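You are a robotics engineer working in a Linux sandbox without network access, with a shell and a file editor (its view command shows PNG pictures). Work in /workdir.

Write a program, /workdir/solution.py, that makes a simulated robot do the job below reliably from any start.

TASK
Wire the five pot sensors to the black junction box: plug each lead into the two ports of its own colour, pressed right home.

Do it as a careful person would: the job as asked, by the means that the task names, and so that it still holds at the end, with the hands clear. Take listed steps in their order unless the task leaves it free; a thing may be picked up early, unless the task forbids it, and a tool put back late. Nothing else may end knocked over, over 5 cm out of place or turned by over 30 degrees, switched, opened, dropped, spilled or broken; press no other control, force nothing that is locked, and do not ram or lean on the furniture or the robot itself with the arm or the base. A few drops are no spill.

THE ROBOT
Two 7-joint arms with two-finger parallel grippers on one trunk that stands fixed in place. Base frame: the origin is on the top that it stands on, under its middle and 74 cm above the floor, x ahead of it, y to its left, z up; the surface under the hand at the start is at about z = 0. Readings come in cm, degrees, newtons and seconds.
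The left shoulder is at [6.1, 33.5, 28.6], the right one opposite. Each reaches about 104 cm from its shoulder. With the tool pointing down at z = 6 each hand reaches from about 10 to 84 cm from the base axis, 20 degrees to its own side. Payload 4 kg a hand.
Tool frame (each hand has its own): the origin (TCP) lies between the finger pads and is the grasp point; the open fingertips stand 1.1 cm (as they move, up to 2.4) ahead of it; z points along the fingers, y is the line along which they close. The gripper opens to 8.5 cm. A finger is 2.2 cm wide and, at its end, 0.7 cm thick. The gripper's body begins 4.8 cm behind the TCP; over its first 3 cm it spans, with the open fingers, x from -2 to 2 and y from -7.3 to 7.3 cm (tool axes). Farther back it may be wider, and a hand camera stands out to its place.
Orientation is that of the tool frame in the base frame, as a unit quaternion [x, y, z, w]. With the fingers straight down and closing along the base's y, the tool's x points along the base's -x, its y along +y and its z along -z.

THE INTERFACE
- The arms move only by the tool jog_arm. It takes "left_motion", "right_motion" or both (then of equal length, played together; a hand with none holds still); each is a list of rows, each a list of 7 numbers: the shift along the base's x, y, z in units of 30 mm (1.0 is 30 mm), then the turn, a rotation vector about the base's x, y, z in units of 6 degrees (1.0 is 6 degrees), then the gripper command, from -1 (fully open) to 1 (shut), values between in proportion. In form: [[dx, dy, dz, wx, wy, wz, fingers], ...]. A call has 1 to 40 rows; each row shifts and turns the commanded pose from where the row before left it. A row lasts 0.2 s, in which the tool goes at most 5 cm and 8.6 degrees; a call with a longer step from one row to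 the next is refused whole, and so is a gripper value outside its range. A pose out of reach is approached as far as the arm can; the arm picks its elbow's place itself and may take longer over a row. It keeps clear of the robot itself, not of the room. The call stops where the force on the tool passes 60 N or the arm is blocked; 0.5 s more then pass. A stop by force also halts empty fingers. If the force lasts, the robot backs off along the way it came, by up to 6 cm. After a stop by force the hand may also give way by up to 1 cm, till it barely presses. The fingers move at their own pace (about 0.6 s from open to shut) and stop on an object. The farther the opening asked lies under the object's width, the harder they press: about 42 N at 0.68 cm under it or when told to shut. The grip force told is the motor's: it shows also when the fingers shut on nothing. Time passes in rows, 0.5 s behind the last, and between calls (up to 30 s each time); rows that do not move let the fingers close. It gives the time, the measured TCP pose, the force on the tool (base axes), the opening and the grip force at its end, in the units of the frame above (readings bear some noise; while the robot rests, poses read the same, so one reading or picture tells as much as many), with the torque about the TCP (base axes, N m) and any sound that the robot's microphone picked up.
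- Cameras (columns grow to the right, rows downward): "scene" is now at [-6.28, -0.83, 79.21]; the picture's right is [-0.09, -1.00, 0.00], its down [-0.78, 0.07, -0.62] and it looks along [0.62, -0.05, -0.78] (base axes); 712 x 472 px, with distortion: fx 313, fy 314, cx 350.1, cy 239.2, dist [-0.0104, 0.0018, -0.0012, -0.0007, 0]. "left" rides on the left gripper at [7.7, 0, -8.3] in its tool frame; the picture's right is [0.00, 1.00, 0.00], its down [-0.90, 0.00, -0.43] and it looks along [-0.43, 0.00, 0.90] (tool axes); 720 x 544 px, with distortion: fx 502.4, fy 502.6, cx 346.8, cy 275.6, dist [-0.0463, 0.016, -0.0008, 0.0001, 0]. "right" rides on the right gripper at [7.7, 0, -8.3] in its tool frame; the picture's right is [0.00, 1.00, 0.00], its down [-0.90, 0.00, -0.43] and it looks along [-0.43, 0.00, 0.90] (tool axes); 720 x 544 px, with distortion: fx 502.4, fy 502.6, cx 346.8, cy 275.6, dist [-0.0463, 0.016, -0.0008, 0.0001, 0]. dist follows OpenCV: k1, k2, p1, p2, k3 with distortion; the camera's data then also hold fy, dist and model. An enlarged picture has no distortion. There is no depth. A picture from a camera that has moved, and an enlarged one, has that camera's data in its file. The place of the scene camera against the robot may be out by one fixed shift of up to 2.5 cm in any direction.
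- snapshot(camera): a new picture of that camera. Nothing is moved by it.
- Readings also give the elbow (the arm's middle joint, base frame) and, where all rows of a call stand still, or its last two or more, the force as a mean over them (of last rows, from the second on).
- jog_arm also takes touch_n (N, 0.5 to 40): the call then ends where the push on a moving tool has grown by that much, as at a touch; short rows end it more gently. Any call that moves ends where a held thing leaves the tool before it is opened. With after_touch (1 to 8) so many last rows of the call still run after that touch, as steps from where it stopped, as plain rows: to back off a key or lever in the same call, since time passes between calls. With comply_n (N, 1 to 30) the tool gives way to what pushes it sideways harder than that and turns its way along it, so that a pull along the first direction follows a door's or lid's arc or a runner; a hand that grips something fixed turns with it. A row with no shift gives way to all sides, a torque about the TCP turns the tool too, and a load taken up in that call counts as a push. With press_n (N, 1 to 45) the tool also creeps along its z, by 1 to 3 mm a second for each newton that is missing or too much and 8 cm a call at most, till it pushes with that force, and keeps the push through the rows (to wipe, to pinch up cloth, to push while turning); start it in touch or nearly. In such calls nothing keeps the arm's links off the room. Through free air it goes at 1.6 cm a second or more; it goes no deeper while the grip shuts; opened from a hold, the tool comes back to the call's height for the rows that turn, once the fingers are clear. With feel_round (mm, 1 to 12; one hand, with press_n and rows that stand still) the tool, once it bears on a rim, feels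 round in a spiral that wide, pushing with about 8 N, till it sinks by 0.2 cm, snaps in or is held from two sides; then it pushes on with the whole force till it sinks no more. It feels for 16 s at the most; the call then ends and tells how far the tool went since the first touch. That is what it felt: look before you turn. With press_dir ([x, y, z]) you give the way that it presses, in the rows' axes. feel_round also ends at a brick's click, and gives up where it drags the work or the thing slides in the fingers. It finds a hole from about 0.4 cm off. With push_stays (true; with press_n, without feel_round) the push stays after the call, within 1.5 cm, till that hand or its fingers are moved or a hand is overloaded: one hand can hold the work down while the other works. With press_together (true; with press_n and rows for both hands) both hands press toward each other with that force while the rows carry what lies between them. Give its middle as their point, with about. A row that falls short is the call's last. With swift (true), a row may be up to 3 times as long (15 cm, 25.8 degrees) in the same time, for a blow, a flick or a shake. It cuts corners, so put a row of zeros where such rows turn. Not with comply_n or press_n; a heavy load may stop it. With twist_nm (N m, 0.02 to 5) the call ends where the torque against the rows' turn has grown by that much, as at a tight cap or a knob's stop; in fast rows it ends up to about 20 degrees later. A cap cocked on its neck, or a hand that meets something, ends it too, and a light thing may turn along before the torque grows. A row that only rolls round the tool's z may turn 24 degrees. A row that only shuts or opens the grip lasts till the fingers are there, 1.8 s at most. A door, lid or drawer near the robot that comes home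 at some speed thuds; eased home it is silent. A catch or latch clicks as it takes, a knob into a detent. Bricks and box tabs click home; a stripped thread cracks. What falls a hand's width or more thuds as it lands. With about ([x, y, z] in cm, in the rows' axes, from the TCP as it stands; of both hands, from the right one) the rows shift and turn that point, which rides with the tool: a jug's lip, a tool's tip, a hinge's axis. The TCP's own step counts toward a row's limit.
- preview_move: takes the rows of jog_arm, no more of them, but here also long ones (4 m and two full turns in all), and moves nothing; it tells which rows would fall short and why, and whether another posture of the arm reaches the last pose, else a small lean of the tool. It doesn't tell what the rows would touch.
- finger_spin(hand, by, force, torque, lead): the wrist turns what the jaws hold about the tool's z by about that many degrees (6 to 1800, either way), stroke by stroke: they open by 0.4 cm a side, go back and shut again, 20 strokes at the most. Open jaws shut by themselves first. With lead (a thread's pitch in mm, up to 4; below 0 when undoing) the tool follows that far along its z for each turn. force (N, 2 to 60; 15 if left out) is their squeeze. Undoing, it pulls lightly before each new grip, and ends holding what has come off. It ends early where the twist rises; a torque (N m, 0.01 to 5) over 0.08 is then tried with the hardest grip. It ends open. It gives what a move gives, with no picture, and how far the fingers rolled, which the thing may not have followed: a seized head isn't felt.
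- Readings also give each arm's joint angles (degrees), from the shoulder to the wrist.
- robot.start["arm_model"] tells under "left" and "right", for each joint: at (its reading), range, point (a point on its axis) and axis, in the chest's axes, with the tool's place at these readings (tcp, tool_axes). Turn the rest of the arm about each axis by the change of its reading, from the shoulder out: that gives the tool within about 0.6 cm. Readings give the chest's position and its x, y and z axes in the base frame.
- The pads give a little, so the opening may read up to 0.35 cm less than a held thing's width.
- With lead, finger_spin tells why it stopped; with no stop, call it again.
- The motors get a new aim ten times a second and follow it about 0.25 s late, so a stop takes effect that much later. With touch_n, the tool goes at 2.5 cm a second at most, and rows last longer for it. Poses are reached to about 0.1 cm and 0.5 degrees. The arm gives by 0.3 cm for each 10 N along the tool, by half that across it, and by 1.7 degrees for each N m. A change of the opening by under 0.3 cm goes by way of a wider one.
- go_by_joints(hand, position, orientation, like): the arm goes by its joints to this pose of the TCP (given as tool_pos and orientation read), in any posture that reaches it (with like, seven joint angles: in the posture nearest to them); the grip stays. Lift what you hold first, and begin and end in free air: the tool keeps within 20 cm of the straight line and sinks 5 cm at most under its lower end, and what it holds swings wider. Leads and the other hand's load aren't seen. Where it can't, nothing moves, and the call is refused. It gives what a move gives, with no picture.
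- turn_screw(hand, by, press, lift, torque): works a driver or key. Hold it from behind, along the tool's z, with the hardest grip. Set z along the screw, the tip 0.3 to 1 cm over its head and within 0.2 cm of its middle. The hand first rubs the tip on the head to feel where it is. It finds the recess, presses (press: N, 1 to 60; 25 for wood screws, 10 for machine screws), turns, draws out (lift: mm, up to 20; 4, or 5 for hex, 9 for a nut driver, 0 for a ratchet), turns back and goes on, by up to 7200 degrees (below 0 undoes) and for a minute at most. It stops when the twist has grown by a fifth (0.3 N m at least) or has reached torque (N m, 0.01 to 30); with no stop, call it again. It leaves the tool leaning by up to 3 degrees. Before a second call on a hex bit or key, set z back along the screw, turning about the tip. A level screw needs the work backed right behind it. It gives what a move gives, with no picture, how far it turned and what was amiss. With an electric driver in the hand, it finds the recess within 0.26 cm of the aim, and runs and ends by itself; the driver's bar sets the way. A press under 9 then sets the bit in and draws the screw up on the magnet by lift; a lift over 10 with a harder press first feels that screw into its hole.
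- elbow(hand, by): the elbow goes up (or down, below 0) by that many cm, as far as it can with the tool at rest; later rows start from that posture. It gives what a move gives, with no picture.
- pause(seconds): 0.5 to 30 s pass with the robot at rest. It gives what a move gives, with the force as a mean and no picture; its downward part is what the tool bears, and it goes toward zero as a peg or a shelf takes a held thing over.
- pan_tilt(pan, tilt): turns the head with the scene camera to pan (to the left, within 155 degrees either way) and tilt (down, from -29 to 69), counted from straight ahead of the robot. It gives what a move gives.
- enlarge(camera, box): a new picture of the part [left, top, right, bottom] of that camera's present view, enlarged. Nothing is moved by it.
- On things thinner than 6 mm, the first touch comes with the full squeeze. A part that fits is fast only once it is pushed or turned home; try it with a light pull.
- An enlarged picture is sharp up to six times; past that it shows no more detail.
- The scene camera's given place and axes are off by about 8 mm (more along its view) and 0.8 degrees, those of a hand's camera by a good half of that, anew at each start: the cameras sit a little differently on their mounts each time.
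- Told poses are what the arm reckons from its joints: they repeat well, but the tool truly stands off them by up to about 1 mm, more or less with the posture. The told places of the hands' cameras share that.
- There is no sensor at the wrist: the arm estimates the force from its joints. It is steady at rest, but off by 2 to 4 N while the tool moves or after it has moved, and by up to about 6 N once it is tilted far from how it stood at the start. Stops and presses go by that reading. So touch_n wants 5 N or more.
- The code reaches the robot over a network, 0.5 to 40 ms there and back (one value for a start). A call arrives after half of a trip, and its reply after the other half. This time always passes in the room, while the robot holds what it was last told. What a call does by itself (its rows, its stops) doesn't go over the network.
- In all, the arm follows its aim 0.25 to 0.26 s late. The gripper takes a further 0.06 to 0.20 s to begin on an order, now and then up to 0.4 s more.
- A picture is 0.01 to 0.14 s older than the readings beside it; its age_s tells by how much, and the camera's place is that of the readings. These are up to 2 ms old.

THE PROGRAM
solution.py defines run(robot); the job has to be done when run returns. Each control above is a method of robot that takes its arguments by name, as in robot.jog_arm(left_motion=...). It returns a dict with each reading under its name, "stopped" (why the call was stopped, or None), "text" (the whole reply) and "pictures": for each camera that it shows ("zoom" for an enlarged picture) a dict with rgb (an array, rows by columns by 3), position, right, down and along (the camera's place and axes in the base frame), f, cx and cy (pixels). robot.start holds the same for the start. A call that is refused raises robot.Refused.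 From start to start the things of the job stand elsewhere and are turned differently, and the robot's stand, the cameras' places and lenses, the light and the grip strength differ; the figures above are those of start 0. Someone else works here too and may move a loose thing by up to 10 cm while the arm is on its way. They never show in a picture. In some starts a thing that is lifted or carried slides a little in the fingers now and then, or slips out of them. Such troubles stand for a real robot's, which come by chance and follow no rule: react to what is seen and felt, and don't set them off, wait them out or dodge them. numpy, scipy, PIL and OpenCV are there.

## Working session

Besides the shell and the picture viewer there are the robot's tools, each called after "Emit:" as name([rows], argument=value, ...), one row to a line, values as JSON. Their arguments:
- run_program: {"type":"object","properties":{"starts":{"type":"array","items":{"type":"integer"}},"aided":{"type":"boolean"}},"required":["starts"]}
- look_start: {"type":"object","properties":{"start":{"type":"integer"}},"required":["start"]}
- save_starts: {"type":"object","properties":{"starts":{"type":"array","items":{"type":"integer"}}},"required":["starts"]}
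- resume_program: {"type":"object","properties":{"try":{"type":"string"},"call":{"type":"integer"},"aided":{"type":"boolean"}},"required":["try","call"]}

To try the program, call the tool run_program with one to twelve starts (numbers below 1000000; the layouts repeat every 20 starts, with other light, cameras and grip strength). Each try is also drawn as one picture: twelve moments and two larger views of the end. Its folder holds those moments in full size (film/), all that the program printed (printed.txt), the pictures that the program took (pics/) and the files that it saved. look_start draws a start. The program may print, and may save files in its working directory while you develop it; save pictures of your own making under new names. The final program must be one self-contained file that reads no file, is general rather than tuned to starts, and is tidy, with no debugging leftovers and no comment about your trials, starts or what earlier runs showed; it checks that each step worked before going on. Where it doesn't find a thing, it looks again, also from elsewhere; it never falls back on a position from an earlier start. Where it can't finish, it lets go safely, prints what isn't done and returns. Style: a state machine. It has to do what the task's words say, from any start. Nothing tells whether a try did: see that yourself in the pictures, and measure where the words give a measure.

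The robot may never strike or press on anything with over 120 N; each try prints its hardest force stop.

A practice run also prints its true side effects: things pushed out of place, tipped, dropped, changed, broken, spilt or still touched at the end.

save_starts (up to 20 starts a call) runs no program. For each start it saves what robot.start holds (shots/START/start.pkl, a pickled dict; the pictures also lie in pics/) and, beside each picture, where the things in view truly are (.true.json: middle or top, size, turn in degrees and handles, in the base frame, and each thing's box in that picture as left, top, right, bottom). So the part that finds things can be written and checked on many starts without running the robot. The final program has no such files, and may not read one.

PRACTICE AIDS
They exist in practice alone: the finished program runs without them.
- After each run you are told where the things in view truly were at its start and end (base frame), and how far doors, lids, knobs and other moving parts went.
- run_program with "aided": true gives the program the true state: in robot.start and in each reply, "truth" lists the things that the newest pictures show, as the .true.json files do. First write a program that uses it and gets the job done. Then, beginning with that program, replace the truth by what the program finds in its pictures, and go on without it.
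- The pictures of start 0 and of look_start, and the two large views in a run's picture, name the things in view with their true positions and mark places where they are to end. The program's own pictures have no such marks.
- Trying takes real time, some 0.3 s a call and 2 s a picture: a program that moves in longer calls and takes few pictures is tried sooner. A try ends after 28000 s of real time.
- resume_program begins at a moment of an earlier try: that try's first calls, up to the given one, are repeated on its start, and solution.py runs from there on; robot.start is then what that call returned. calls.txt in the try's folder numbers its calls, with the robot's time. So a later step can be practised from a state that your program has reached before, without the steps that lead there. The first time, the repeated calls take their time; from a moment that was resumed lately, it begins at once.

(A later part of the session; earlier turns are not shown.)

```bash
cd /workdir && wc -l src/*.py dev/*.py && cat src/a_base.py src/b_kin.py src/c_rig.py src/d_view.py
```

```text
   58 src/a_base.py
   72 src/b_kin.py
   89 src/c_rig.py
   75 src/d_view.py
   68 src/e_board.py
  170 src/e_plug.py
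  102 src/f_plan.py
   94 src/g_eyes.py
  406 src/h_job.py
    2 dev/am.py
   59 dev/ba.py
   28 dev/dbg.py
   54 dev/e1.py
   37 dev/e2.py
   43 dev/e3.py
   27 dev/fake.py
   38 dev/kin.py
   39 dev/lib0.py
   20 dev/load.py
    9 dev/mont.py
   15 dev/montage.py
    8 dev/montage2.py
   18 dev/ortho.py
   15 dev/side.py
    8 dev/t1.py
    8 dev/t2.py
    7 dev/t3.py
   27 dev/t4.py
   32 dev/t5.py
   43 dev/t6.py
 1671 total
from itertools import product
from typing import NamedTuple

import cv2
import numpy as np
from scipy import ndimage
from scipy.optimize import least_squares, linear_sum_assignment
from scipy.spatial.transform import Rotation

HANDS = ("left", "right")
OTHER = {"left": "right", "right": "left"}
SIDE = {"left": 1, "right": -1}
UP = np.array([0.0, 0.0, 1.0])


# --------------------------------------------------------------------------- geometry

def unit(v):
    v = np.asarray(v, float)
    return v / np.linalg.norm(v, axis=-1, keepdims=True)


def turn(rotvec):
    return cv2.Rodrigues(np.asarray(rotvec, float))[0]


def rotvec(matrix):
    return Rotation.from_matrix(matrix).as_rotvec()


def heading(degrees):
    a = np.radians(degrees)
    return np.array([np.cos(a), np.sin(a), 0.0])


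def bearing(v):
    return float(np.degrees(np.arctan2(v[1], v[0])))


def wrapped(degrees):
    return (degrees + 180.0) % 360.0 - 180.0


def angle_between(a, b):
    return float(np.degrees(np.arccos(np.clip(unit(a) @ unit(b), -1, 1))))


def slant(azimuth, tilt):
    """Tool axes: fingers `tilt` degrees off the vertical toward `azimuth`, camera underneath."""
    h, t = heading(azimuth), np.radians(tilt)
    z = h * np.sin(t) - UP * np.cos(t)
    x = -h * np.cos(t) - UP * np.sin(t)
    return np.column_stack([x, np.cross(z, x), z])


def blend(a, b, s):
    """The pose a share s of the way from pose a to pose b; a pose is (position, axes)."""
    return a[0] + s * (b[0] - a[0]), turn(s * rotvec(b[1] @ a[1].T)) @ a[1]


# --------------------------------------------------------------------------- arm model

class Kinematics:
    """One arm's joints: where they put the tool, and which postures reach a pose."""

    def __init__(self, start, hand):
        model = start["arm_model"][hand]
        chest = np.array(start["chest position"])
        self.zero = np.radians(model["at"])
        self.low, self.high = np.radians(model["range"]).T
        self.points = np.array(model["point"]) + chest
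        self.axes = unit(model["axis"])
        self.tcp = np.array(model["tcp"]) + chest
        self.tool = Rotation.from_matrix(np.array(model["tool_axes"]).T).as_matrix()

    def chain(self, q):
        """Tool position, tool axes, joint points and joint axes at the angles q."""
        R, t, points, axes = np.eye(3), np.zeros(3), [], []
        for point, axis, angle in zip(self.points, self.axes, q - self.zero):
            points.append(R @ point + t)
            axes.append(R @ axis)
            R = R @ turn(axis * angle)
            t = points[-1] - R @ point
        return R @ self.tcp + t, R @ self.tool, np.array(points), np.array(axes)

    def _error(self, q, pose):
        p, R, points, axes = self.chain(q)
        error = np.r_[(pose[0] - p) / 100, cv2.Rodrigues(pose[1] @ R.T)[0].ravel()]
        return error, np.vstack([np.cross(axes, p - points).T / 100, axes.T]), points, axes

    def step_to(self, q, pose):
        """The posture after the least joint motion to a nearby pose, as jog_arm moves."""
        for _ in range(6):
            error, J, _, _ = self._error(q, pose)
            if np.linalg.norm(error) < 1e-3:
                return q
            q = q + J.T @ np.linalg.solve(J @ J.T + 1e-5 * np.eye(6), error)
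        return None

    def margin(self, q):
        """Degrees left to the nearest joint limit."""
        return float(np.degrees(np.minimum(q - self.low, self.high - q).min()))

    def posture(self, pose, swivel=0.0):
        """Joint angles for a pose with the elbow up, or swung to the left by `swivel` degrees."""
        shoulder = self.points[1]
        upper, fore = np.linalg.norm(self.points[3] - shoulder), np.linalg.norm(self.points[5] - self.points[3])
        wrist = pose[0] - pose[1][:, 2] * np.linalg.norm(self.tcp - self.points[5])
        span = np.linalg.norm(wrist - shoulder)
        if not abs(upper - fore) + 5 < span < upper + fore - 0.5:
            return None
        line = (wrist - shoulder) / span
        along = (upper ** 2 - fore ** 2 + span ** 2) / (2 * span)
        out = turn(-line * np.radians(swivel)) @ unit(UP - line * line[2])
        elbow = shoulder + along * line + np.sqrt(upper ** 2 - along ** 2) * out
        side = np.cross(line, out)
        q = np.radians([0.0, 30.0, 0.0, 90.0, 0.0, 60.0, 0.0])
        q[0] = np.radians(bearing(line)) * np.sign(self.axes[0][2])
        _, R, _, axes = self.chain(q)
        q[6] += rotvec(pose[1] @ R.T) @ axes[6]
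        for _ in range(60):
            error, J, points, axes = self._error(q, pose)
            error = np.r_[error, side @ (elbow - points[3]) / 100]
            if np.linalg.norm(error) < 1e-4:
                q = (q + np.pi) % (2 * np.pi) - np.pi
                return q if self.margin(q) > 0 else None
            J = np.vstack([J, np.r_[np.cross(axes[:3], points[3] - points[:3]) @ side / 100, np.zeros(4)]])
            dq = np.linalg.solve(J.T @ J + 1e-5 * np.eye(7), J.T @ error)
            q = q + dq * min(1.0, 0.4 / np.abs(dq).max())
        return None


# --------------------------------------------------------------------------- moving

def grip_for(width):
    return float(np.clip(1 - 2 * width / 8.5, -1, 1))


class Rig:
    """The robot with its latest readings."""

    def __init__(self, robot):
        self.robot = robot
        self.reading = robot.start
        self.arm = {h: Kinematics(robot.start, h) for h in HANDS}
        self.grip = {h: 1.0 if robot.start[h + "_finger_force"] > 5 else grip_for(self.width(h)) for h in HANDS}

    def call(self, control, **arguments):
        reply = getattr(self.robot, control)(**arguments)
        if "left_tool_pos" in reply:
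            self.reading = reply
        return reply

    def pose(self, hand):
        return (np.array(self.reading[hand + "_tool_pos"], float),
                Rotation.from_quat(self.reading[hand + "_orientation"]).as_matrix())

    def joints(self, hand):
        return np.radians(self.reading[hand + "_joint angles"])

    def width(self, hand):
        return self.reading[hand + "_width"]

    def force(self, hand):
        return np.array(self.reading[hand + "_wrist_force"], float)

    def _sampled(self, ways, speed, spin):
        """Each hand's way through its poses, cut into rows of equal number that start and end gently."""
        legs = {}
        for hand, poses in ways.items():
            poses = [self.pose(hand)] + list(poses)
            lengths = [max(np.linalg.norm(b[0] - a[0]) / speed,
                           np.degrees(np.linalg.norm(rotvec(b[1] @ a[1].T))) / spin, 1e-6)
                       for a, b in zip(poses, poses[1:])]
            legs[hand] = poses, lengths
        count = max(len(lengths) for _, lengths in legs.values())
        seconds = np.max([np.pad(lengths, (0, count - len(lengths))) for _, lengths in legs.values()], axis=0)
        marks = np.r_[0, np.cumsum(seconds)]
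        rows = int(np.ceil(marks[-1] / 0.2 * 1.3))
        pace = np.minimum(1, np.minimum(np.arange(rows) + 0.5, rows - 0.5 - np.arange(rows)) / max(0.22 * rows, 0.5))
        places = np.interp(np.cumsum(pace) / pace.sum() * marks[-1], marks, np.arange(count + 1))
        sampled = {}
        for hand, (poses, _) in legs.items():
            poses = poses + [poses[-1]] * (count + 2 - len(poses))
            sampled[hand] = [poses[0]] + [blend(poses[int(s)], poses[int(s) + 1], s % 1) for s in places]
        return sampled

    def move(self, ways, speed=22.0, spin=40.0, **options):
        """Take each hand through its poses; returns why it was stopped, or None."""
        rows = {}
        for hand, poses in self._sampled(ways, speed, spin).items():
            rows[hand] = [[*map(float, (b[0] - a[0]) / 3), *map(float, np.degrees(rotvec(b[1] @ a[1].T)) / 6),
                           self.grip[hand]] for a, b in zip(poses, poses[1:])]
        for first in range(0, len(next(iter(rows.values()))), 40):
            reply = self.call("jog_arm", **{h + "_motion": r[first:first + 40] for h, r in rows.items()}, **options)
            if reply["stopped"]:
                return reply["stopped"]
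        return None

    def shift(self, hand, by, **options):
        p, R = self.pose(hand)
        return self.move({hand: [(p + by, R)]}, **options)

    def stay(self, hand, rows=1, **options):
        return self.call("jog_arm", **{hand + "_motion": [[0.0] * 6 + [self.grip[hand]]] * rows}, **options)

    def set_fingers(self, hand, width):
        if self.grip[hand] != grip_for(width):
            self.grip[hand] = grip_for(width)
            self.stay(hand)

    def set_both_fingers(self, width):
        self.grip = {hand: grip_for(width) for hand in HANDS}
        self.call("jog_arm", **{hand + "_motion": [[0.0] * 6 + [self.grip[hand]]] for hand in HANDS})

    def go_by_joints(self, hand, pose, q):
        return self.call("go_by_joints", hand=hand, position=[float(v) for v in pose[0]],
                         orientation=[float(v) for v in Rotation.from_matrix(pose[1]).as_quat()],
                         like=[float(v) for v in np.degrees(q)])["stopped"]


# --------------------------------------------------------------------------- pictures

class View:
    """A picture with its camera. `mount` is how far the camera truly sits off its told place."""

    def __init__(self, picture, camera, mount):
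        self.picture, self.camera, self.mount = picture, camera, mount
        self.rgb = picture["rgb"]
        told = np.column_stack([picture[k] for k in ("right", "down", "along")])
        self.position = picture["position"] + told @ mount[:3]
        self.axes = told @ turn(mount[3:])
        self.focal = np.array([picture["f"], picture.get("fy", picture["f"])], float)
        self.centre = np.array([picture["cx"], picture["cy"]], float)
        self.size = np.array(self.rgb.shape[1::-1])

    def mounted(self, mount):
        return View(self.picture, self.camera, mount)

    def project(self, points):
        local = (points - self.position) @ self.axes
        depth = np.maximum(local[..., 2], 1e-3)
        x, y = np.clip(local[..., 0] / depth, -4, 4), np.clip(local[..., 1] / depth, -4, 4)
        if self.picture.get("dist") is not None:
            k1, k2, p1, p2, k3 = self.picture["dist"]
            r2 = np.minimum(x * x + y * y, 2.5)
            gain = 1 + r2 * (k1 + r2 * (k2 + r2 * k3))
            x, y = (x * gain + 2 * p1 * x * y + p2 * (r2 + 2 * x * x),
                    y * gain + 2 * p2 * x * y + p1 * (r2 + 2 * y * y))
        return np.stack([x, y], -1) * self.focal + self.centre

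    def on_level(self, pixel, z):
        """The point at height z that shows at a pixel; None above the horizon."""
        aim = np.array(pixel, float)
        for _ in range(3):
            ray = self.axes @ np.r_[(aim - self.centre) / self.focal, 1]
            aim += pixel - self.project(self.position + ray)
        return self.position + ray * (z - self.position[2]) / ray[2] if ray[2] < -0.1 else None

    def shows(self, points, border=1):
        pixels = self.project(points)
        return np.all((pixels >= border) & (pixels <= self.size - 1 - border), axis=-1)

    def scale(self, point):
        """Pixels to a centimetre at that point."""
        return self.focal[0] / max((point - self.position) @ self.axes[:, 2], 1.0)

    def sample(self, points, layer=None):
        """The picture's colours, or a layer's values, where the points appear."""
        return pick_out(self.rgb.astype(np.float32) if layer is None else layer, self.project(points))


def pick_out(layer, pixels):
    flat = pixels.reshape(-1, 2).astype(np.float32)
    rows = np.pad(flat, ((0, -len(flat) % 512), (0, 0))).reshape(-1, 512, 2)
    values = cv2.remap(layer, rows, None, cv2.INTER_LINEAR, borderMode=cv2.BORDER_REPLICATE)
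    return values.reshape(-1, *layer.shape[2:])[:len(flat)].reshape(pixels.shape[:-1] + layer.shape[2:])


def level_grid(low, high, step, z):
    """Points of a level plane, rows along x and columns along y."""
    x, y = np.meshgrid(np.arange(low[0], high[0], step), np.arange(low[1], high[1], step), indexing="ij")
    return np.stack([x, y, np.full_like(x, z)], -1)


def ring(count):
    a = np.arange(count) * 2 * np.pi / count
    return np.stack([np.cos(a), np.sin(a), np.zeros(count)], -1)


def tint(rgb):
    """Colour without brightness: the three channels' logarithms less their mean."""
    logs = np.log(np.asarray(rgb, np.float32) + 8)
    return logs - logs.mean(-1, keepdims=True)
```

```bash
cd /workdir && cat src/e_board.py src/e_plug.py
```

```text
# --------------------------------------------------------------------------- the sensor board

PORTS = np.array([[-1.87, 6.49 * k, 4.0] for k in range(-2, 3)] + [[7.04, 4.66 * k, 3.8] for k in range(-2, 3)])
DISC_RADIUS = 1.385


class Board:
    """The board's place; its x runs from the pots to the junction box. Ports 0-4 are sensors', 5-9 the box's."""

    def __init__(self, x, y, yaw):
        self.origin, self.yaw = np.array([x, y, 0.0]), yaw
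        self.axes = turn(UP * np.radians(yaw))
        self.ports = self.origin + PORTS @ self.axes.T

    def distance(self, points, height=5.5):
        """How far points are from the box that holds the board up to that height."""
        local = (points - self.origin) @ self.axes
        return np.linalg.norm(np.maximum(np.abs(local) - [11, 16.5, height], 0), axis=-1)


def find_board(view):
    """The place where ten bright discs on a dark ground best match the ports, and the strength of the match."""
    step = 0.25
    grid = level_grid((15, -45), (85, 55), step, 3.9)
    bright = np.log(view.sample(grid).max(-1) + 8) * view.shows(grid)
    radius = np.hypot(*np.mgrid[-9:10, -9:10]) * step
    disc, ground = (radius > 0.5) & (radius < 1.15), (radius > 1.6) & (radius < 2.05)
    spots = cv2.filter2D(bright.astype(np.float32), -1, disc / disc.sum() - ground / ground.sum())
    spots = np.pad(np.clip(spots, -0.3, 0.6), 80)
    best = (-1.0, None)
    for yaw in np.arange(-90, 90, 1.5):
        offsets = np.rint(Board(0, 0, yaw).ports[:, :2] / step).astype(int) + 80
        match = sum(spots[i:i + grid.shape[0], j:j + grid.shape[1]] for i, j in offsets) / len(PORTS)
        if match.max() > best[0]:
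            best = (float(match.max()), Board(*grid.reshape(-1, 3)[match.argmax(), :2], yaw))
    return best[::-1]


def disc_centre(view, guess, slack):
    """The middle of the coloured disc within `slack` of a guess, from its rim; None if that is not seen."""
    spokes = ring(48)
    if not view.shows(guess + 1.5 * spokes).all():
        return None
    bright = view.rgb.max(2).astype(np.float32)
    for reach in (slack, 0.3):
        radii = np.arange(max(DISC_RADIUS - reach - 0.1, 0.3), DISC_RADIUS + reach + 0.1, 0.02)
        profile = view.sample(guess + spokes[:, None] * radii[:, None], bright)
        fall = profile[:, :-6] - profile[:, 6:]
        near = np.abs(np.arange(fall.shape[1]) - fall.argmax(1)[:, None]) < 8
        weight = np.maximum(fall - 0.5 * fall.max(1, keepdims=True), 0) * near + 1e-9
        rim = spokes[:, :2] * (weight @ radii[3:-3] / weight.sum(1))[:, None]
        fit = least_squares(lambda c: np.linalg.norm(rim - c[:2], axis=1) - c[2], [0, 0, DISC_RADIUS],
                            loss="cauchy", f_scale=0.04)
        guess = guess + [fit.x[0], fit.x[1], 0]
    on_rim = (np.abs(fit.fun) < 0.07) & (fall.max(1) > 4)
    return guess if on_rim.mean() > 0.7 and abs(fit.x[2] - DISC_RADIUS) < 0.12 else None


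def right_edge(view):
    """The y at which the wooden top ends on the right, where the wall stands."""
    grid = level_grid((15, -95), (68, -25), 0.25, 0.0)
    colour = tint(view.sample(grid))
    warmth = np.where(view.shows(grid), colour[..., 0] - colour[..., 2], np.nan)
    warmth = np.nanpercentile(np.vstack([warmth, np.zeros(warmth.shape[1])]), 75, axis=0)
    rise = np.convolve(warmth, np.r_[np.ones(12), -np.ones(12)] / 12, "valid")
    return grid[0, 12 + rise.argmax(), 1], rise.max()


# --------------------------------------------------------------------------- plugs in pictures

TINTS = {"red": (0.90, -0.40, -0.50), "yellow": (0.82, 0.70, -1.52), "green": (-0.47, 0.74, -0.27),
         "blue": (-0.76, -0.10, 0.86), "white": (0.0, 0.0, 0.0)}
WOOD_TINT = np.float32([0.24, 0.04, -0.28])
BODY_RADIUS, BODY_END, PIN_END = 0.73, 1.3, 2.3


class Plug(NamedTuple):
    """The middle of a plug's body, and the direction in which its pin points."""
    centre: np.ndarray
    axis: np.ndarray

    @property
    def tip(self):
        return self.centre + PIN_END * self.axis

    def carried(self, pose):
        return Plug(pose[0] + pose[1] @ self.centre, pose[1] @ self.axis)

    def seen_from(self, pose):
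        return Plug(pose[1].T @ (self.centre - pose[0]), pose[1].T @ self.axis)


def ramp(values, low, high):
    return np.clip((values - low) / (high - low), 0, 1).astype(np.float32)


class Sight:
    """A view sorted into what has one lead's colour and what is as black as a plug's boot."""

    def __init__(self, view, colour, white):
        self.view = view
        rgb = cv2.GaussianBlur(view.rgb.astype(np.float32), (0, 0), 0.7)
        hue, bright = tint(rgb) - white, rgb.max(2)
        level = np.percentile(bright[::8, ::8], 70)
        self.black = 1 - ramp(bright / level, 0.3, 0.55)
        self.wood = 1 - ramp(np.linalg.norm(hue - WOOD_TINT, axis=2), 0.14, 0.22)
        if colour == "white":
            self.coloured = (1 - ramp(np.linalg.norm(hue, axis=2), 0.10, 0.26)) * ramp(bright / level, 0.4, 0.8)
        else:
            strength = np.linalg.norm(TINTS[colour])
            along = hue @ unit(TINTS[colour])
            across = np.sqrt(np.maximum((hue ** 2).sum(2) - along ** 2, 0))
            self.coloured = ramp((along - 1.5 * across) / strength ** 2, 0.16, 0.36)

    def likeness(self, centres, axes):
        """How much the picture looks like a plug at each of these places: about 1 where it is one."""
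        side = unit(np.cross(axes, centres - self.view.position))

        def mean(layer, along, across):
            s, w = np.array([(s, w) for s in along for w in across]).T[:, :, None]
            return self.view.sample(centres[:, None] + s * axes[:, None] + w * side[:, None], layer).mean(1)

        return (0.7 * mean(self.coloured, (-1.05, -0.5, 0, 0.5, 1.05), (-0.5, 0, 0.5))
                - 0.3 * mean(self.coloured, (-1, 0, 1), (-1.05, 1.05))
                - 0.2 * mean(self.coloured, (1.85, -1.9), (-0.55, 0.55))
                + 0.3 * mean(self.black, (-1.75, -2.0), (-0.1, 0.1))
                + 0.1 * mean(self.coloured, (-2.7, -3.0), (0,)))

    def blobs(self, z):
        """Points at height z behind those patches of the colour that are thick enough and lie amid wood."""
        depth = cv2.distanceTransform((self.coloured > 0.5).astype(np.uint8), cv2.DIST_L2, 5)
        rows, columns = np.nonzero((depth > 2) & (depth >= ndimage.maximum_filter(depth, 9)))
        order = np.argsort(-depth[rows, columns])[:400]
        points = []
        for row, column in zip(rows[order], columns[order]):
            point = self.view.on_level(np.array([column, row]), z)
            if (point is not None and 0.33 < depth[row, column] / self.view.scale(point) < 1.6
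                    and all(np.linalg.norm(point - other) > 1.0 for other in points)
                    and self.view.sample(point + 2.6 * ring(24), self.wood).mean() > 0.4):
                points.append(point)
        return points

    def best_near(self, point, axes, offsets):
        centres = np.repeat(point + offsets, len(axes), axis=0)
        axes = np.tile(axes, (len(offsets), 1))
        likeness = self.likeness(centres, axes)
        return float(likeness.max()), Plug(centres[likeness.argmax()], axes[likeness.argmax()])

    def plugs(self, z, axes, wanted):
        """Plugs with their middles at height z and their pins along one of the axes, the likeliest first."""
        offsets = level_grid((-0.75, -0.75), (0.8, 0.8), 0.25, 0).reshape(-1, 3)
        found = [self.best_near(point, axes, offsets) for point in self.blobs(z) if wanted(point)]
        plugs = []
        for likeness, plug in sorted(found, key=lambda option: -option[0]):
            if (likeness > 0.8 and self.view.shows(plug.centre + np.outer([-2.6, 2.6], plug.axis)).all()
                    and all(np.linalg.norm(plug.centre - other.centre) > 1.3 for other in plugs)):
                plugs.append(plug)
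        return plugs

    def lying(self, wanted):
        fits = [fit_plug([self], plug, lying_flat) for plug in self.plugs(0.7, ring(36), wanted)]
        return [plug for plug, share in fits if share > 0.45][:2]

    def clutter(self, plug):
        """How much else lies where the fingers come down beside a lying plug, or across the plug itself."""
        side = np.cross(plug.axis, UP)
        patch = lambda across: np.array([plug.centre + s * plug.axis + w * side
                                         for s in np.linspace(-1.2, 1.2, 13) for w in across])
        other = np.clip(1 - self.wood - self.black, 0, 1)
        beside = self.view.sample(patch(np.outer([-1, 1], np.arange(1.1, 2.4, 0.15)).ravel()), other).mean()
        return float(2 * beside + 1 - self.view.sample(patch((-0.3, 0, 0.3)), self.coloured).mean())

    def edges(self, plug, reach):
        """Points of the plug's outline, the outline's normals in the picture, and where the edge shows."""
        ray = plug.centre - self.view.position
        side = unit(np.cross(plug.axis, ray))
        away = np.cross(side, plug.axis)
        marks = [(s * plug.axis + w * BODY_RADIUS * side, w * side, 0)
                 for s in np.linspace(-1.1, 1.1, 9) for w in (-1, 1)]
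        for end in (-1, 1):
            rim = end * BODY_END * plug.axis
            faces_camera = (ray + rim) @ rim < 0
            for angle in np.radians((-60, -50, -42, 42, 50, 60) if faces_camera else np.arange(-54, 55, 12)):
                out = np.sin(angle) * side + np.cos(angle) * away * (1 if faces_camera else -1)
                normal = np.cross(np.cross(plug.axis, out), ray)
                marks.append((rim + (BODY_RADIUS - 0.04) * out, unit(normal * np.sign(normal @ rim)), 0))
        marks += [(s * plug.axis + w * (0.645 + 0.15 * s) * side, w * side, 1)
                  for s in (-1.75, -1.9, -2.05, -2.2) for w in (-1, 1)]
        offsets, outward, on_boot = map(np.array, zip(*marks))
        points = plug.centre + offsets
        pixels = self.view.project(points)
        normals = unit(self.view.project(points + 0.05 * outward) - pixels)
        scale = self.view.scale(plug.centre)
        steps = np.linspace(-1, 1, 61) * (reach + 0.12) * scale
        where = pixels[:, None] + steps[:, None] * normals[:, None]
        profile = np.where(on_boot[:, None], pick_out(self.black, where), pick_out(self.coloured, where))
        width = max(int(round(0.12 * scale / (steps[1] - steps[0]))), 2)
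        fall = ndimage.correlate1d(profile, np.r_[np.ones(width), 0, -np.ones(width)] / width, mode="nearest")
        peak = (fall * (1 - 0.3 * np.abs(steps / steps[-1]))).argmax(1)
        clear = (fall[np.arange(len(peak)), peak] > 0.3) & self.view.shows(points)
        return points[clear], normals[clear], (pixels + steps[peak, None] * normals)[clear], len(points)


def fit_plug(sights, plug, prior, reaches=(0.45, 0.25, 0.12)):
    """Fit a plug's outline to the sights. `prior` gives further misfits, in standard deviations.
    Returns the plug and the least share of its outline that a sight bears out."""
    for reach in reaches:
        edges = [sight.edges(plug, reach) for sight in sights]
        square = np.linalg.svd(plug.axis[None])[2][1:]

        def moved(x):
            R = turn(x[3:] @ square)
            return Plug(plug.centre + x[:3], R @ plug.axis), R

        def gaps(x):
            new, R = moved(x)
            return [((sight.view.project(new.centre + (points - plug.centre) @ R.T) - seen) * normals).sum(1)
                    / sight.view.scale(plug.centre) for sight, (points, normals, seen, _) in zip(sights, edges)]

        def misfit(x):
            gap = np.concatenate(gaps(x)) / 0.04
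            return np.r_[np.sign(gap) * np.sqrt(np.log1p(gap ** 2)), prior(moved(x)[0]), x / 3]

        x = least_squares(misfit, np.zeros(5), method="lm", max_nfev=120).x
        share = min((np.abs(gap) < 0.09).sum() / edge[3] for gap, edge in zip(gaps(x), edges))
        plug = moved(x)[0]
    return plug, share


def lying_flat(plug):
    return [(plug.centre[2] - 0.7) / 0.05, plug.axis[2] / 0.03]


def leaning(axis, about, degrees):
    """The axis turned about another by each of these angles."""
    return np.array([turn(unit(about) * np.radians(d)) @ axis for d in degrees])
```

```bash
cd /workdir && cat src/f_plan.py src/g_eyes.py
```

```text
# --------------------------------------------------------------------------- keeping clear

HAND_BALLS = np.array([  # x, y, z in the tool frame, and radius
    [0, 2.0, 1.2, 1.2], [0, -2.0, 1.2, 1.2], [0, 3.0, -2.2, 2.0], [0, -3.0, -2.2, 2.0],
    [0, 4.6, -6.5, 2.2], [0, -4.6, -6.5, 2.2], [-1, 0, -10.5, 4.8], [8.2, 0, -10.4, 2.8],
    [5, 2.2, -16.2, 3.8], [5, -2.2, -16.2, 3.8], [0, 0, -19, 4.6], [0, 0, -25, 4.6], [0, 0, -31, 5.3]])
TRUNK_BALLS = np.array([[-1.0, 0, z, 4.5] for z in range(4, 70, 6)] + [[-6.0, 0, 79, 9.0]])
ARCH_HEIGHT = 22.0


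class Trouble(Exception):
    """A step did not come off."""


class Planner(Rig):
    """Moves that keep the arms off the wall, the table, the board and each other."""

    def __init__(self, robot):
        super().__init__(robot)
        self.wall, self.board, self.clutter = -np.inf, None, 0.0

    def balls(self, hand, q):
        """The arm as a chain of balls: the hand's first, those near the shoulder last."""
        p, R, points, _ = self.arm[hand].chain(q)
        share = np.linspace(0, 1, 7)[1:, None]
        centres = np.vstack([p + HAND_BALLS[:, :3] @ R.T, points[5] + share * (points[3] - points[5]),
                             points[3] + share * (points[1] - points[3]), points[0]])
        return centres, np.r_[HAND_BALLS[:, 3], [5.0] * 5, [6.0] * 4, [5.5] * 4]

    def gaps(self, hand, q, other):
        """Free space from the arm to the wall, the table, the board, the trunk and the other arm's balls."""
        centres, radii = self.balls(hand, q)
        between = lambda c, r: (np.linalg.norm(centres[:, None] - c, axis=-1) - radii[:, None] - r).min()
        return np.array([(centres[:, 1] - radii).min() - self.wall, (centres[:, 2] - radii).min(),
                         (self.board.distance(centres) - radii).min(),
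                         between(TRUNK_BALLS[:, :3], TRUNK_BALLS[:, 3]), between(*other) if other else np.inf])

    def other_balls(self, hand):
        return self.balls(OTHER[hand], self.joints(OTHER[hand]))

    def posture(self, hand, pose, other=None, swivels=(0, 15, -15, 30, -30, 45, -45)):
        """The cost and the angles of the best posture for a pose; the cost is infinite if none is clear."""
        best = (np.inf, None)
        for swivel in swivels:
            q = self.arm[hand].posture(pose, swivel) if abs(swivel) / 15 < best[0] else None
            if q is None:
                continue
            gaps, margin = self.gaps(hand, q, other), self.arm[hand].margin(q)
            if margin < 4 or np.any(gaps < [0.7, -0.3, 0.3, 0.5, 1.0]):
                continue
            cost = abs(swivel) / 15 + max(20 - margin, 0) / 3 + np.maximum([4, 0, 2, 4, 7] - gaps, 0).sum()
            best = min(best, (cost, q), key=lambda option: option[0])
        return best

    def _leg_cost(self, hand, a, b, other, floor):
        """Seconds for a move by the joints, plus a charge for passing close to things."""
        degrees = np.degrees(np.abs(b - a).max())
        postures = a + np.linspace(0, 1, int(degrees / 5) + 3)[:, None] * (b - a)
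        gaps = np.array([self.gaps(hand, q, other) for q in postures])
        least = np.minimum([3.0, floor, 3.0, 1.0, 3.0], np.minimum(gaps[0], gaps[-1]) - 0.3)
        brushes = np.mean([self.board.distance(self.arm[hand].chain(q)[0], self.clutter) < 4 for q in postures])
        return 1 + degrees / 20 * (1 + 2 * brushes) + 100 * np.maximum(least - gaps.min(0), 0).sum()

    def route(self, hand, pose, floor):
        """Postures that lead to a pose with the hand at least `floor` over the table on the way."""
        other, start = self.other_balls(hand), self.joints(hand)
        goal = self.posture(hand, pose, other)[1]
        if goal is None:
            raise Trouble(f"the {hand} hand cannot reach {np.round(pose[0])}")
        best = (self._leg_cost(hand, start, goal, other, floor), [goal])
        if best[0] > 1.5 + np.degrees(np.abs(goal - start).max()) / 20:
            here, height = self.pose(hand), max(floor + 3, ARCH_HEIGHT + 6)
            home = np.array([33.0, 24.0 * SIDE[hand], height])
            stations = [(np.r_[p[:2], max(p[2], height)], R) for p, R in (here, pose)]
            stations += [(home, R) for R in (here[1], pose[1])]
            first, last, home_first, home_last = [self.posture(hand, s, other)[1] for s in stations]
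            for vias in ([first], [last], [home_first], [home_last], [first, last], [first, home_last],
                         [home_first, last], [home_first, home_last]):
                if all(q is not None for q in vias):
                    way = [start, *vias, goal]
                    cost = sum(self._leg_cost(hand, a, b, other, floor) for a, b in zip(way, way[1:]))
                    best = min(best, (cost, way[1:]), key=lambda option: option[0])
        if best[0] > 150:
            raise Trouble(f"the {hand} hand has no clear way to {np.round(pose[0])}")
        return best[1]

    def glide(self, ways, **options):
        stopped = self.move(ways, **options)
        if stopped:
            raise Trouble(f"the move was stopped: {stopped}")

    def travel(self, hand, pose, floor=8.0):
        here = self.pose(hand)
        if np.linalg.norm(pose[0] - here[0]) < 8 and np.linalg.norm(rotvec(pose[1] @ here[1].T)) < np.radians(15):
            return self.glide({hand: [pose]})
        route = self.route(hand, pose, floor)
        for q in route:
            stopped = self.go_by_joints(hand, pose if q is route[-1] else self.arm[hand].chain(q)[:2], q)
            if stopped:
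                raise Trouble(f"the {hand} hand was stopped: {stopped}")


# --------------------------------------------------------------------------- looking

class Eyes:
    """The cameras, with what is known of how they sit on their mounts."""

    def __init__(self, rig):
        self.rig = rig
        self.mounts = {camera: np.zeros(6) for camera in (*HANDS, "scene")}
        self.first = {camera: View(picture, camera, np.zeros(6))
                      for camera, picture in rig.robot.start["pictures"].items()}
        self.white, self.in_tool = {}, {}
        for hand in HANDS:
            p, R = rig.pose(hand)
            self.in_tool[hand] = R.T @ (self.first[hand].position - p), R.T @ self.first[hand].axes

    def snapshot(self, camera):
        return View(self.rig.call("snapshot", camera=camera)["pictures"][camera], camera, self.mounts[camera])

    def expected(self, hand, pose):
        """The hand's camera as it stands at that pose of the tool."""
        offset, axes = self.in_tool[hand]
        right, down, along = (pose[1] @ axes).T
        return View(dict(self.first[hand].picture, position=pose[0] + pose[1] @ offset,
                         right=right, down=down, along=along), hand, self.mounts[hand])

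    def close_up(self, hand, point, radius):
        """An enlarged picture of what lies within `radius` of a point."""
        view = self.expected(hand, self.rig.pose(hand))
        half = min(radius * view.scale(point) / view.size[1], 0.49) * view.size
        middle = np.clip(view.project(point), half + 1, view.size - half - 1)
        box = [int(v) for v in (*(middle - half), *(middle + half))]
        return View(self.rig.call("enlarge", camera=hand, box=box)["pictures"]["zoom"], hand, self.mounts[hand])

    def aimed(self, hand, axes, point, distance):
        """The pose with these axes in which the point shows, clear of the fingers, at that distance."""
        offset, camera = self.in_tool[hand]
        return point - axes @ (offset + distance * camera @ unit([0, -0.12, 1])), axes

    def sight(self, view, colour):
        return Sight(view.mounted(self.mounts[view.camera]), colour, self.white[view.camera])

    def calibrate(self, views):
        """Fit the cameras' mounts and the board's place to the ports' discs; also returns the discs' tints."""
        guesses = [(view, *find_board(view)) for view in views]
        guesses = [(view, board) for view, board, match in guesses if match > 0.25]
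        if any(sum(view.camera == hand for view, _ in guesses) < 2 for hand in HANDS):
            raise Trouble("the ports do not show in the hands' pictures")
        views, boards = zip(*guesses)
        x = np.r_[np.median([[*b.origin[:2], b.yaw] for b in boards], axis=0), *[self.mounts[h] for h in HANDS]]
        mount = lambda x, view: x[3:9] if view.camera == "left" else x[9:]
        for slack in (0.7, 0.3):
            seen = []
            for view, board in zip(views, boards):
                centres = [disc_centre(view, port, slack) for port in board.ports]
                found = [i for i, centre in enumerate(centres) if centre is not None]
                seen.append((found, view.project(np.array([centres[i] for i in found]).reshape(-1, 3))))

            def misfit(x):
                ports = Board(*x[:3]).ports
                return np.concatenate([(view.mounted(mount(x, view)).project(ports[found]) - pixels).ravel()
                                       for view, (found, pixels) in zip(views, seen)]
                                      + [x[3:] * np.tile([1, 1, 1, 60, 60, 60], 2)])

            fit = least_squares(misfit, x, loss="soft_l1", x_scale="jac")
            x = fit.x
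            views, boards = [view.mounted(mount(x, view)) for view in views], [Board(*x[:3])] * len(views)
        if np.sqrt(np.mean(fit.fun ** 2)) > 1.5:
            raise Trouble("the pictures of the board disagree")
        self.mounts.update(left=x[3:9], right=x[9:])
        tints = {hand: [[] for _ in PORTS] for hand in HANDS}
        for view, (found, _) in zip(views, seen):
            for i in found:
                tints[view.camera][i].append(np.median(tint(view.sample(boards[0].ports[i] + ring(24))), axis=0))
        return boards[0], tints

    def name_ports(self, tints):
        """Each port's colour; the white discs also give each camera's white."""
        boldest = [max(sum((tints[h][i] for h in HANDS), []), key=np.linalg.norm, default=None)
                   for i in range(len(PORTS))]
        if any(hue is None for hue in boldest):
            raise Trouble("a port was not seen")
        names = []
        for row in (np.array(boldest[:5]), np.array(boldest[5:])):
            hues = row - min(row, key=np.linalg.norm)
            misfit = np.linalg.norm(hues[:, None] - 0.8 * np.array(list(TINTS.values())), axis=-1)
            names += [list(TINTS)[k] for k in linear_sum_assignment(misfit)[1]]
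        for hand in HANDS:
            whites = [hue for name, hues in zip(names, tints[hand]) if name == "white" for hue in hues]
            if not whites:
                raise Trouble(f"the {hand} camera saw no white port")
            self.white[hand] = np.median(whites, axis=0).astype(np.float32)
        return names
```

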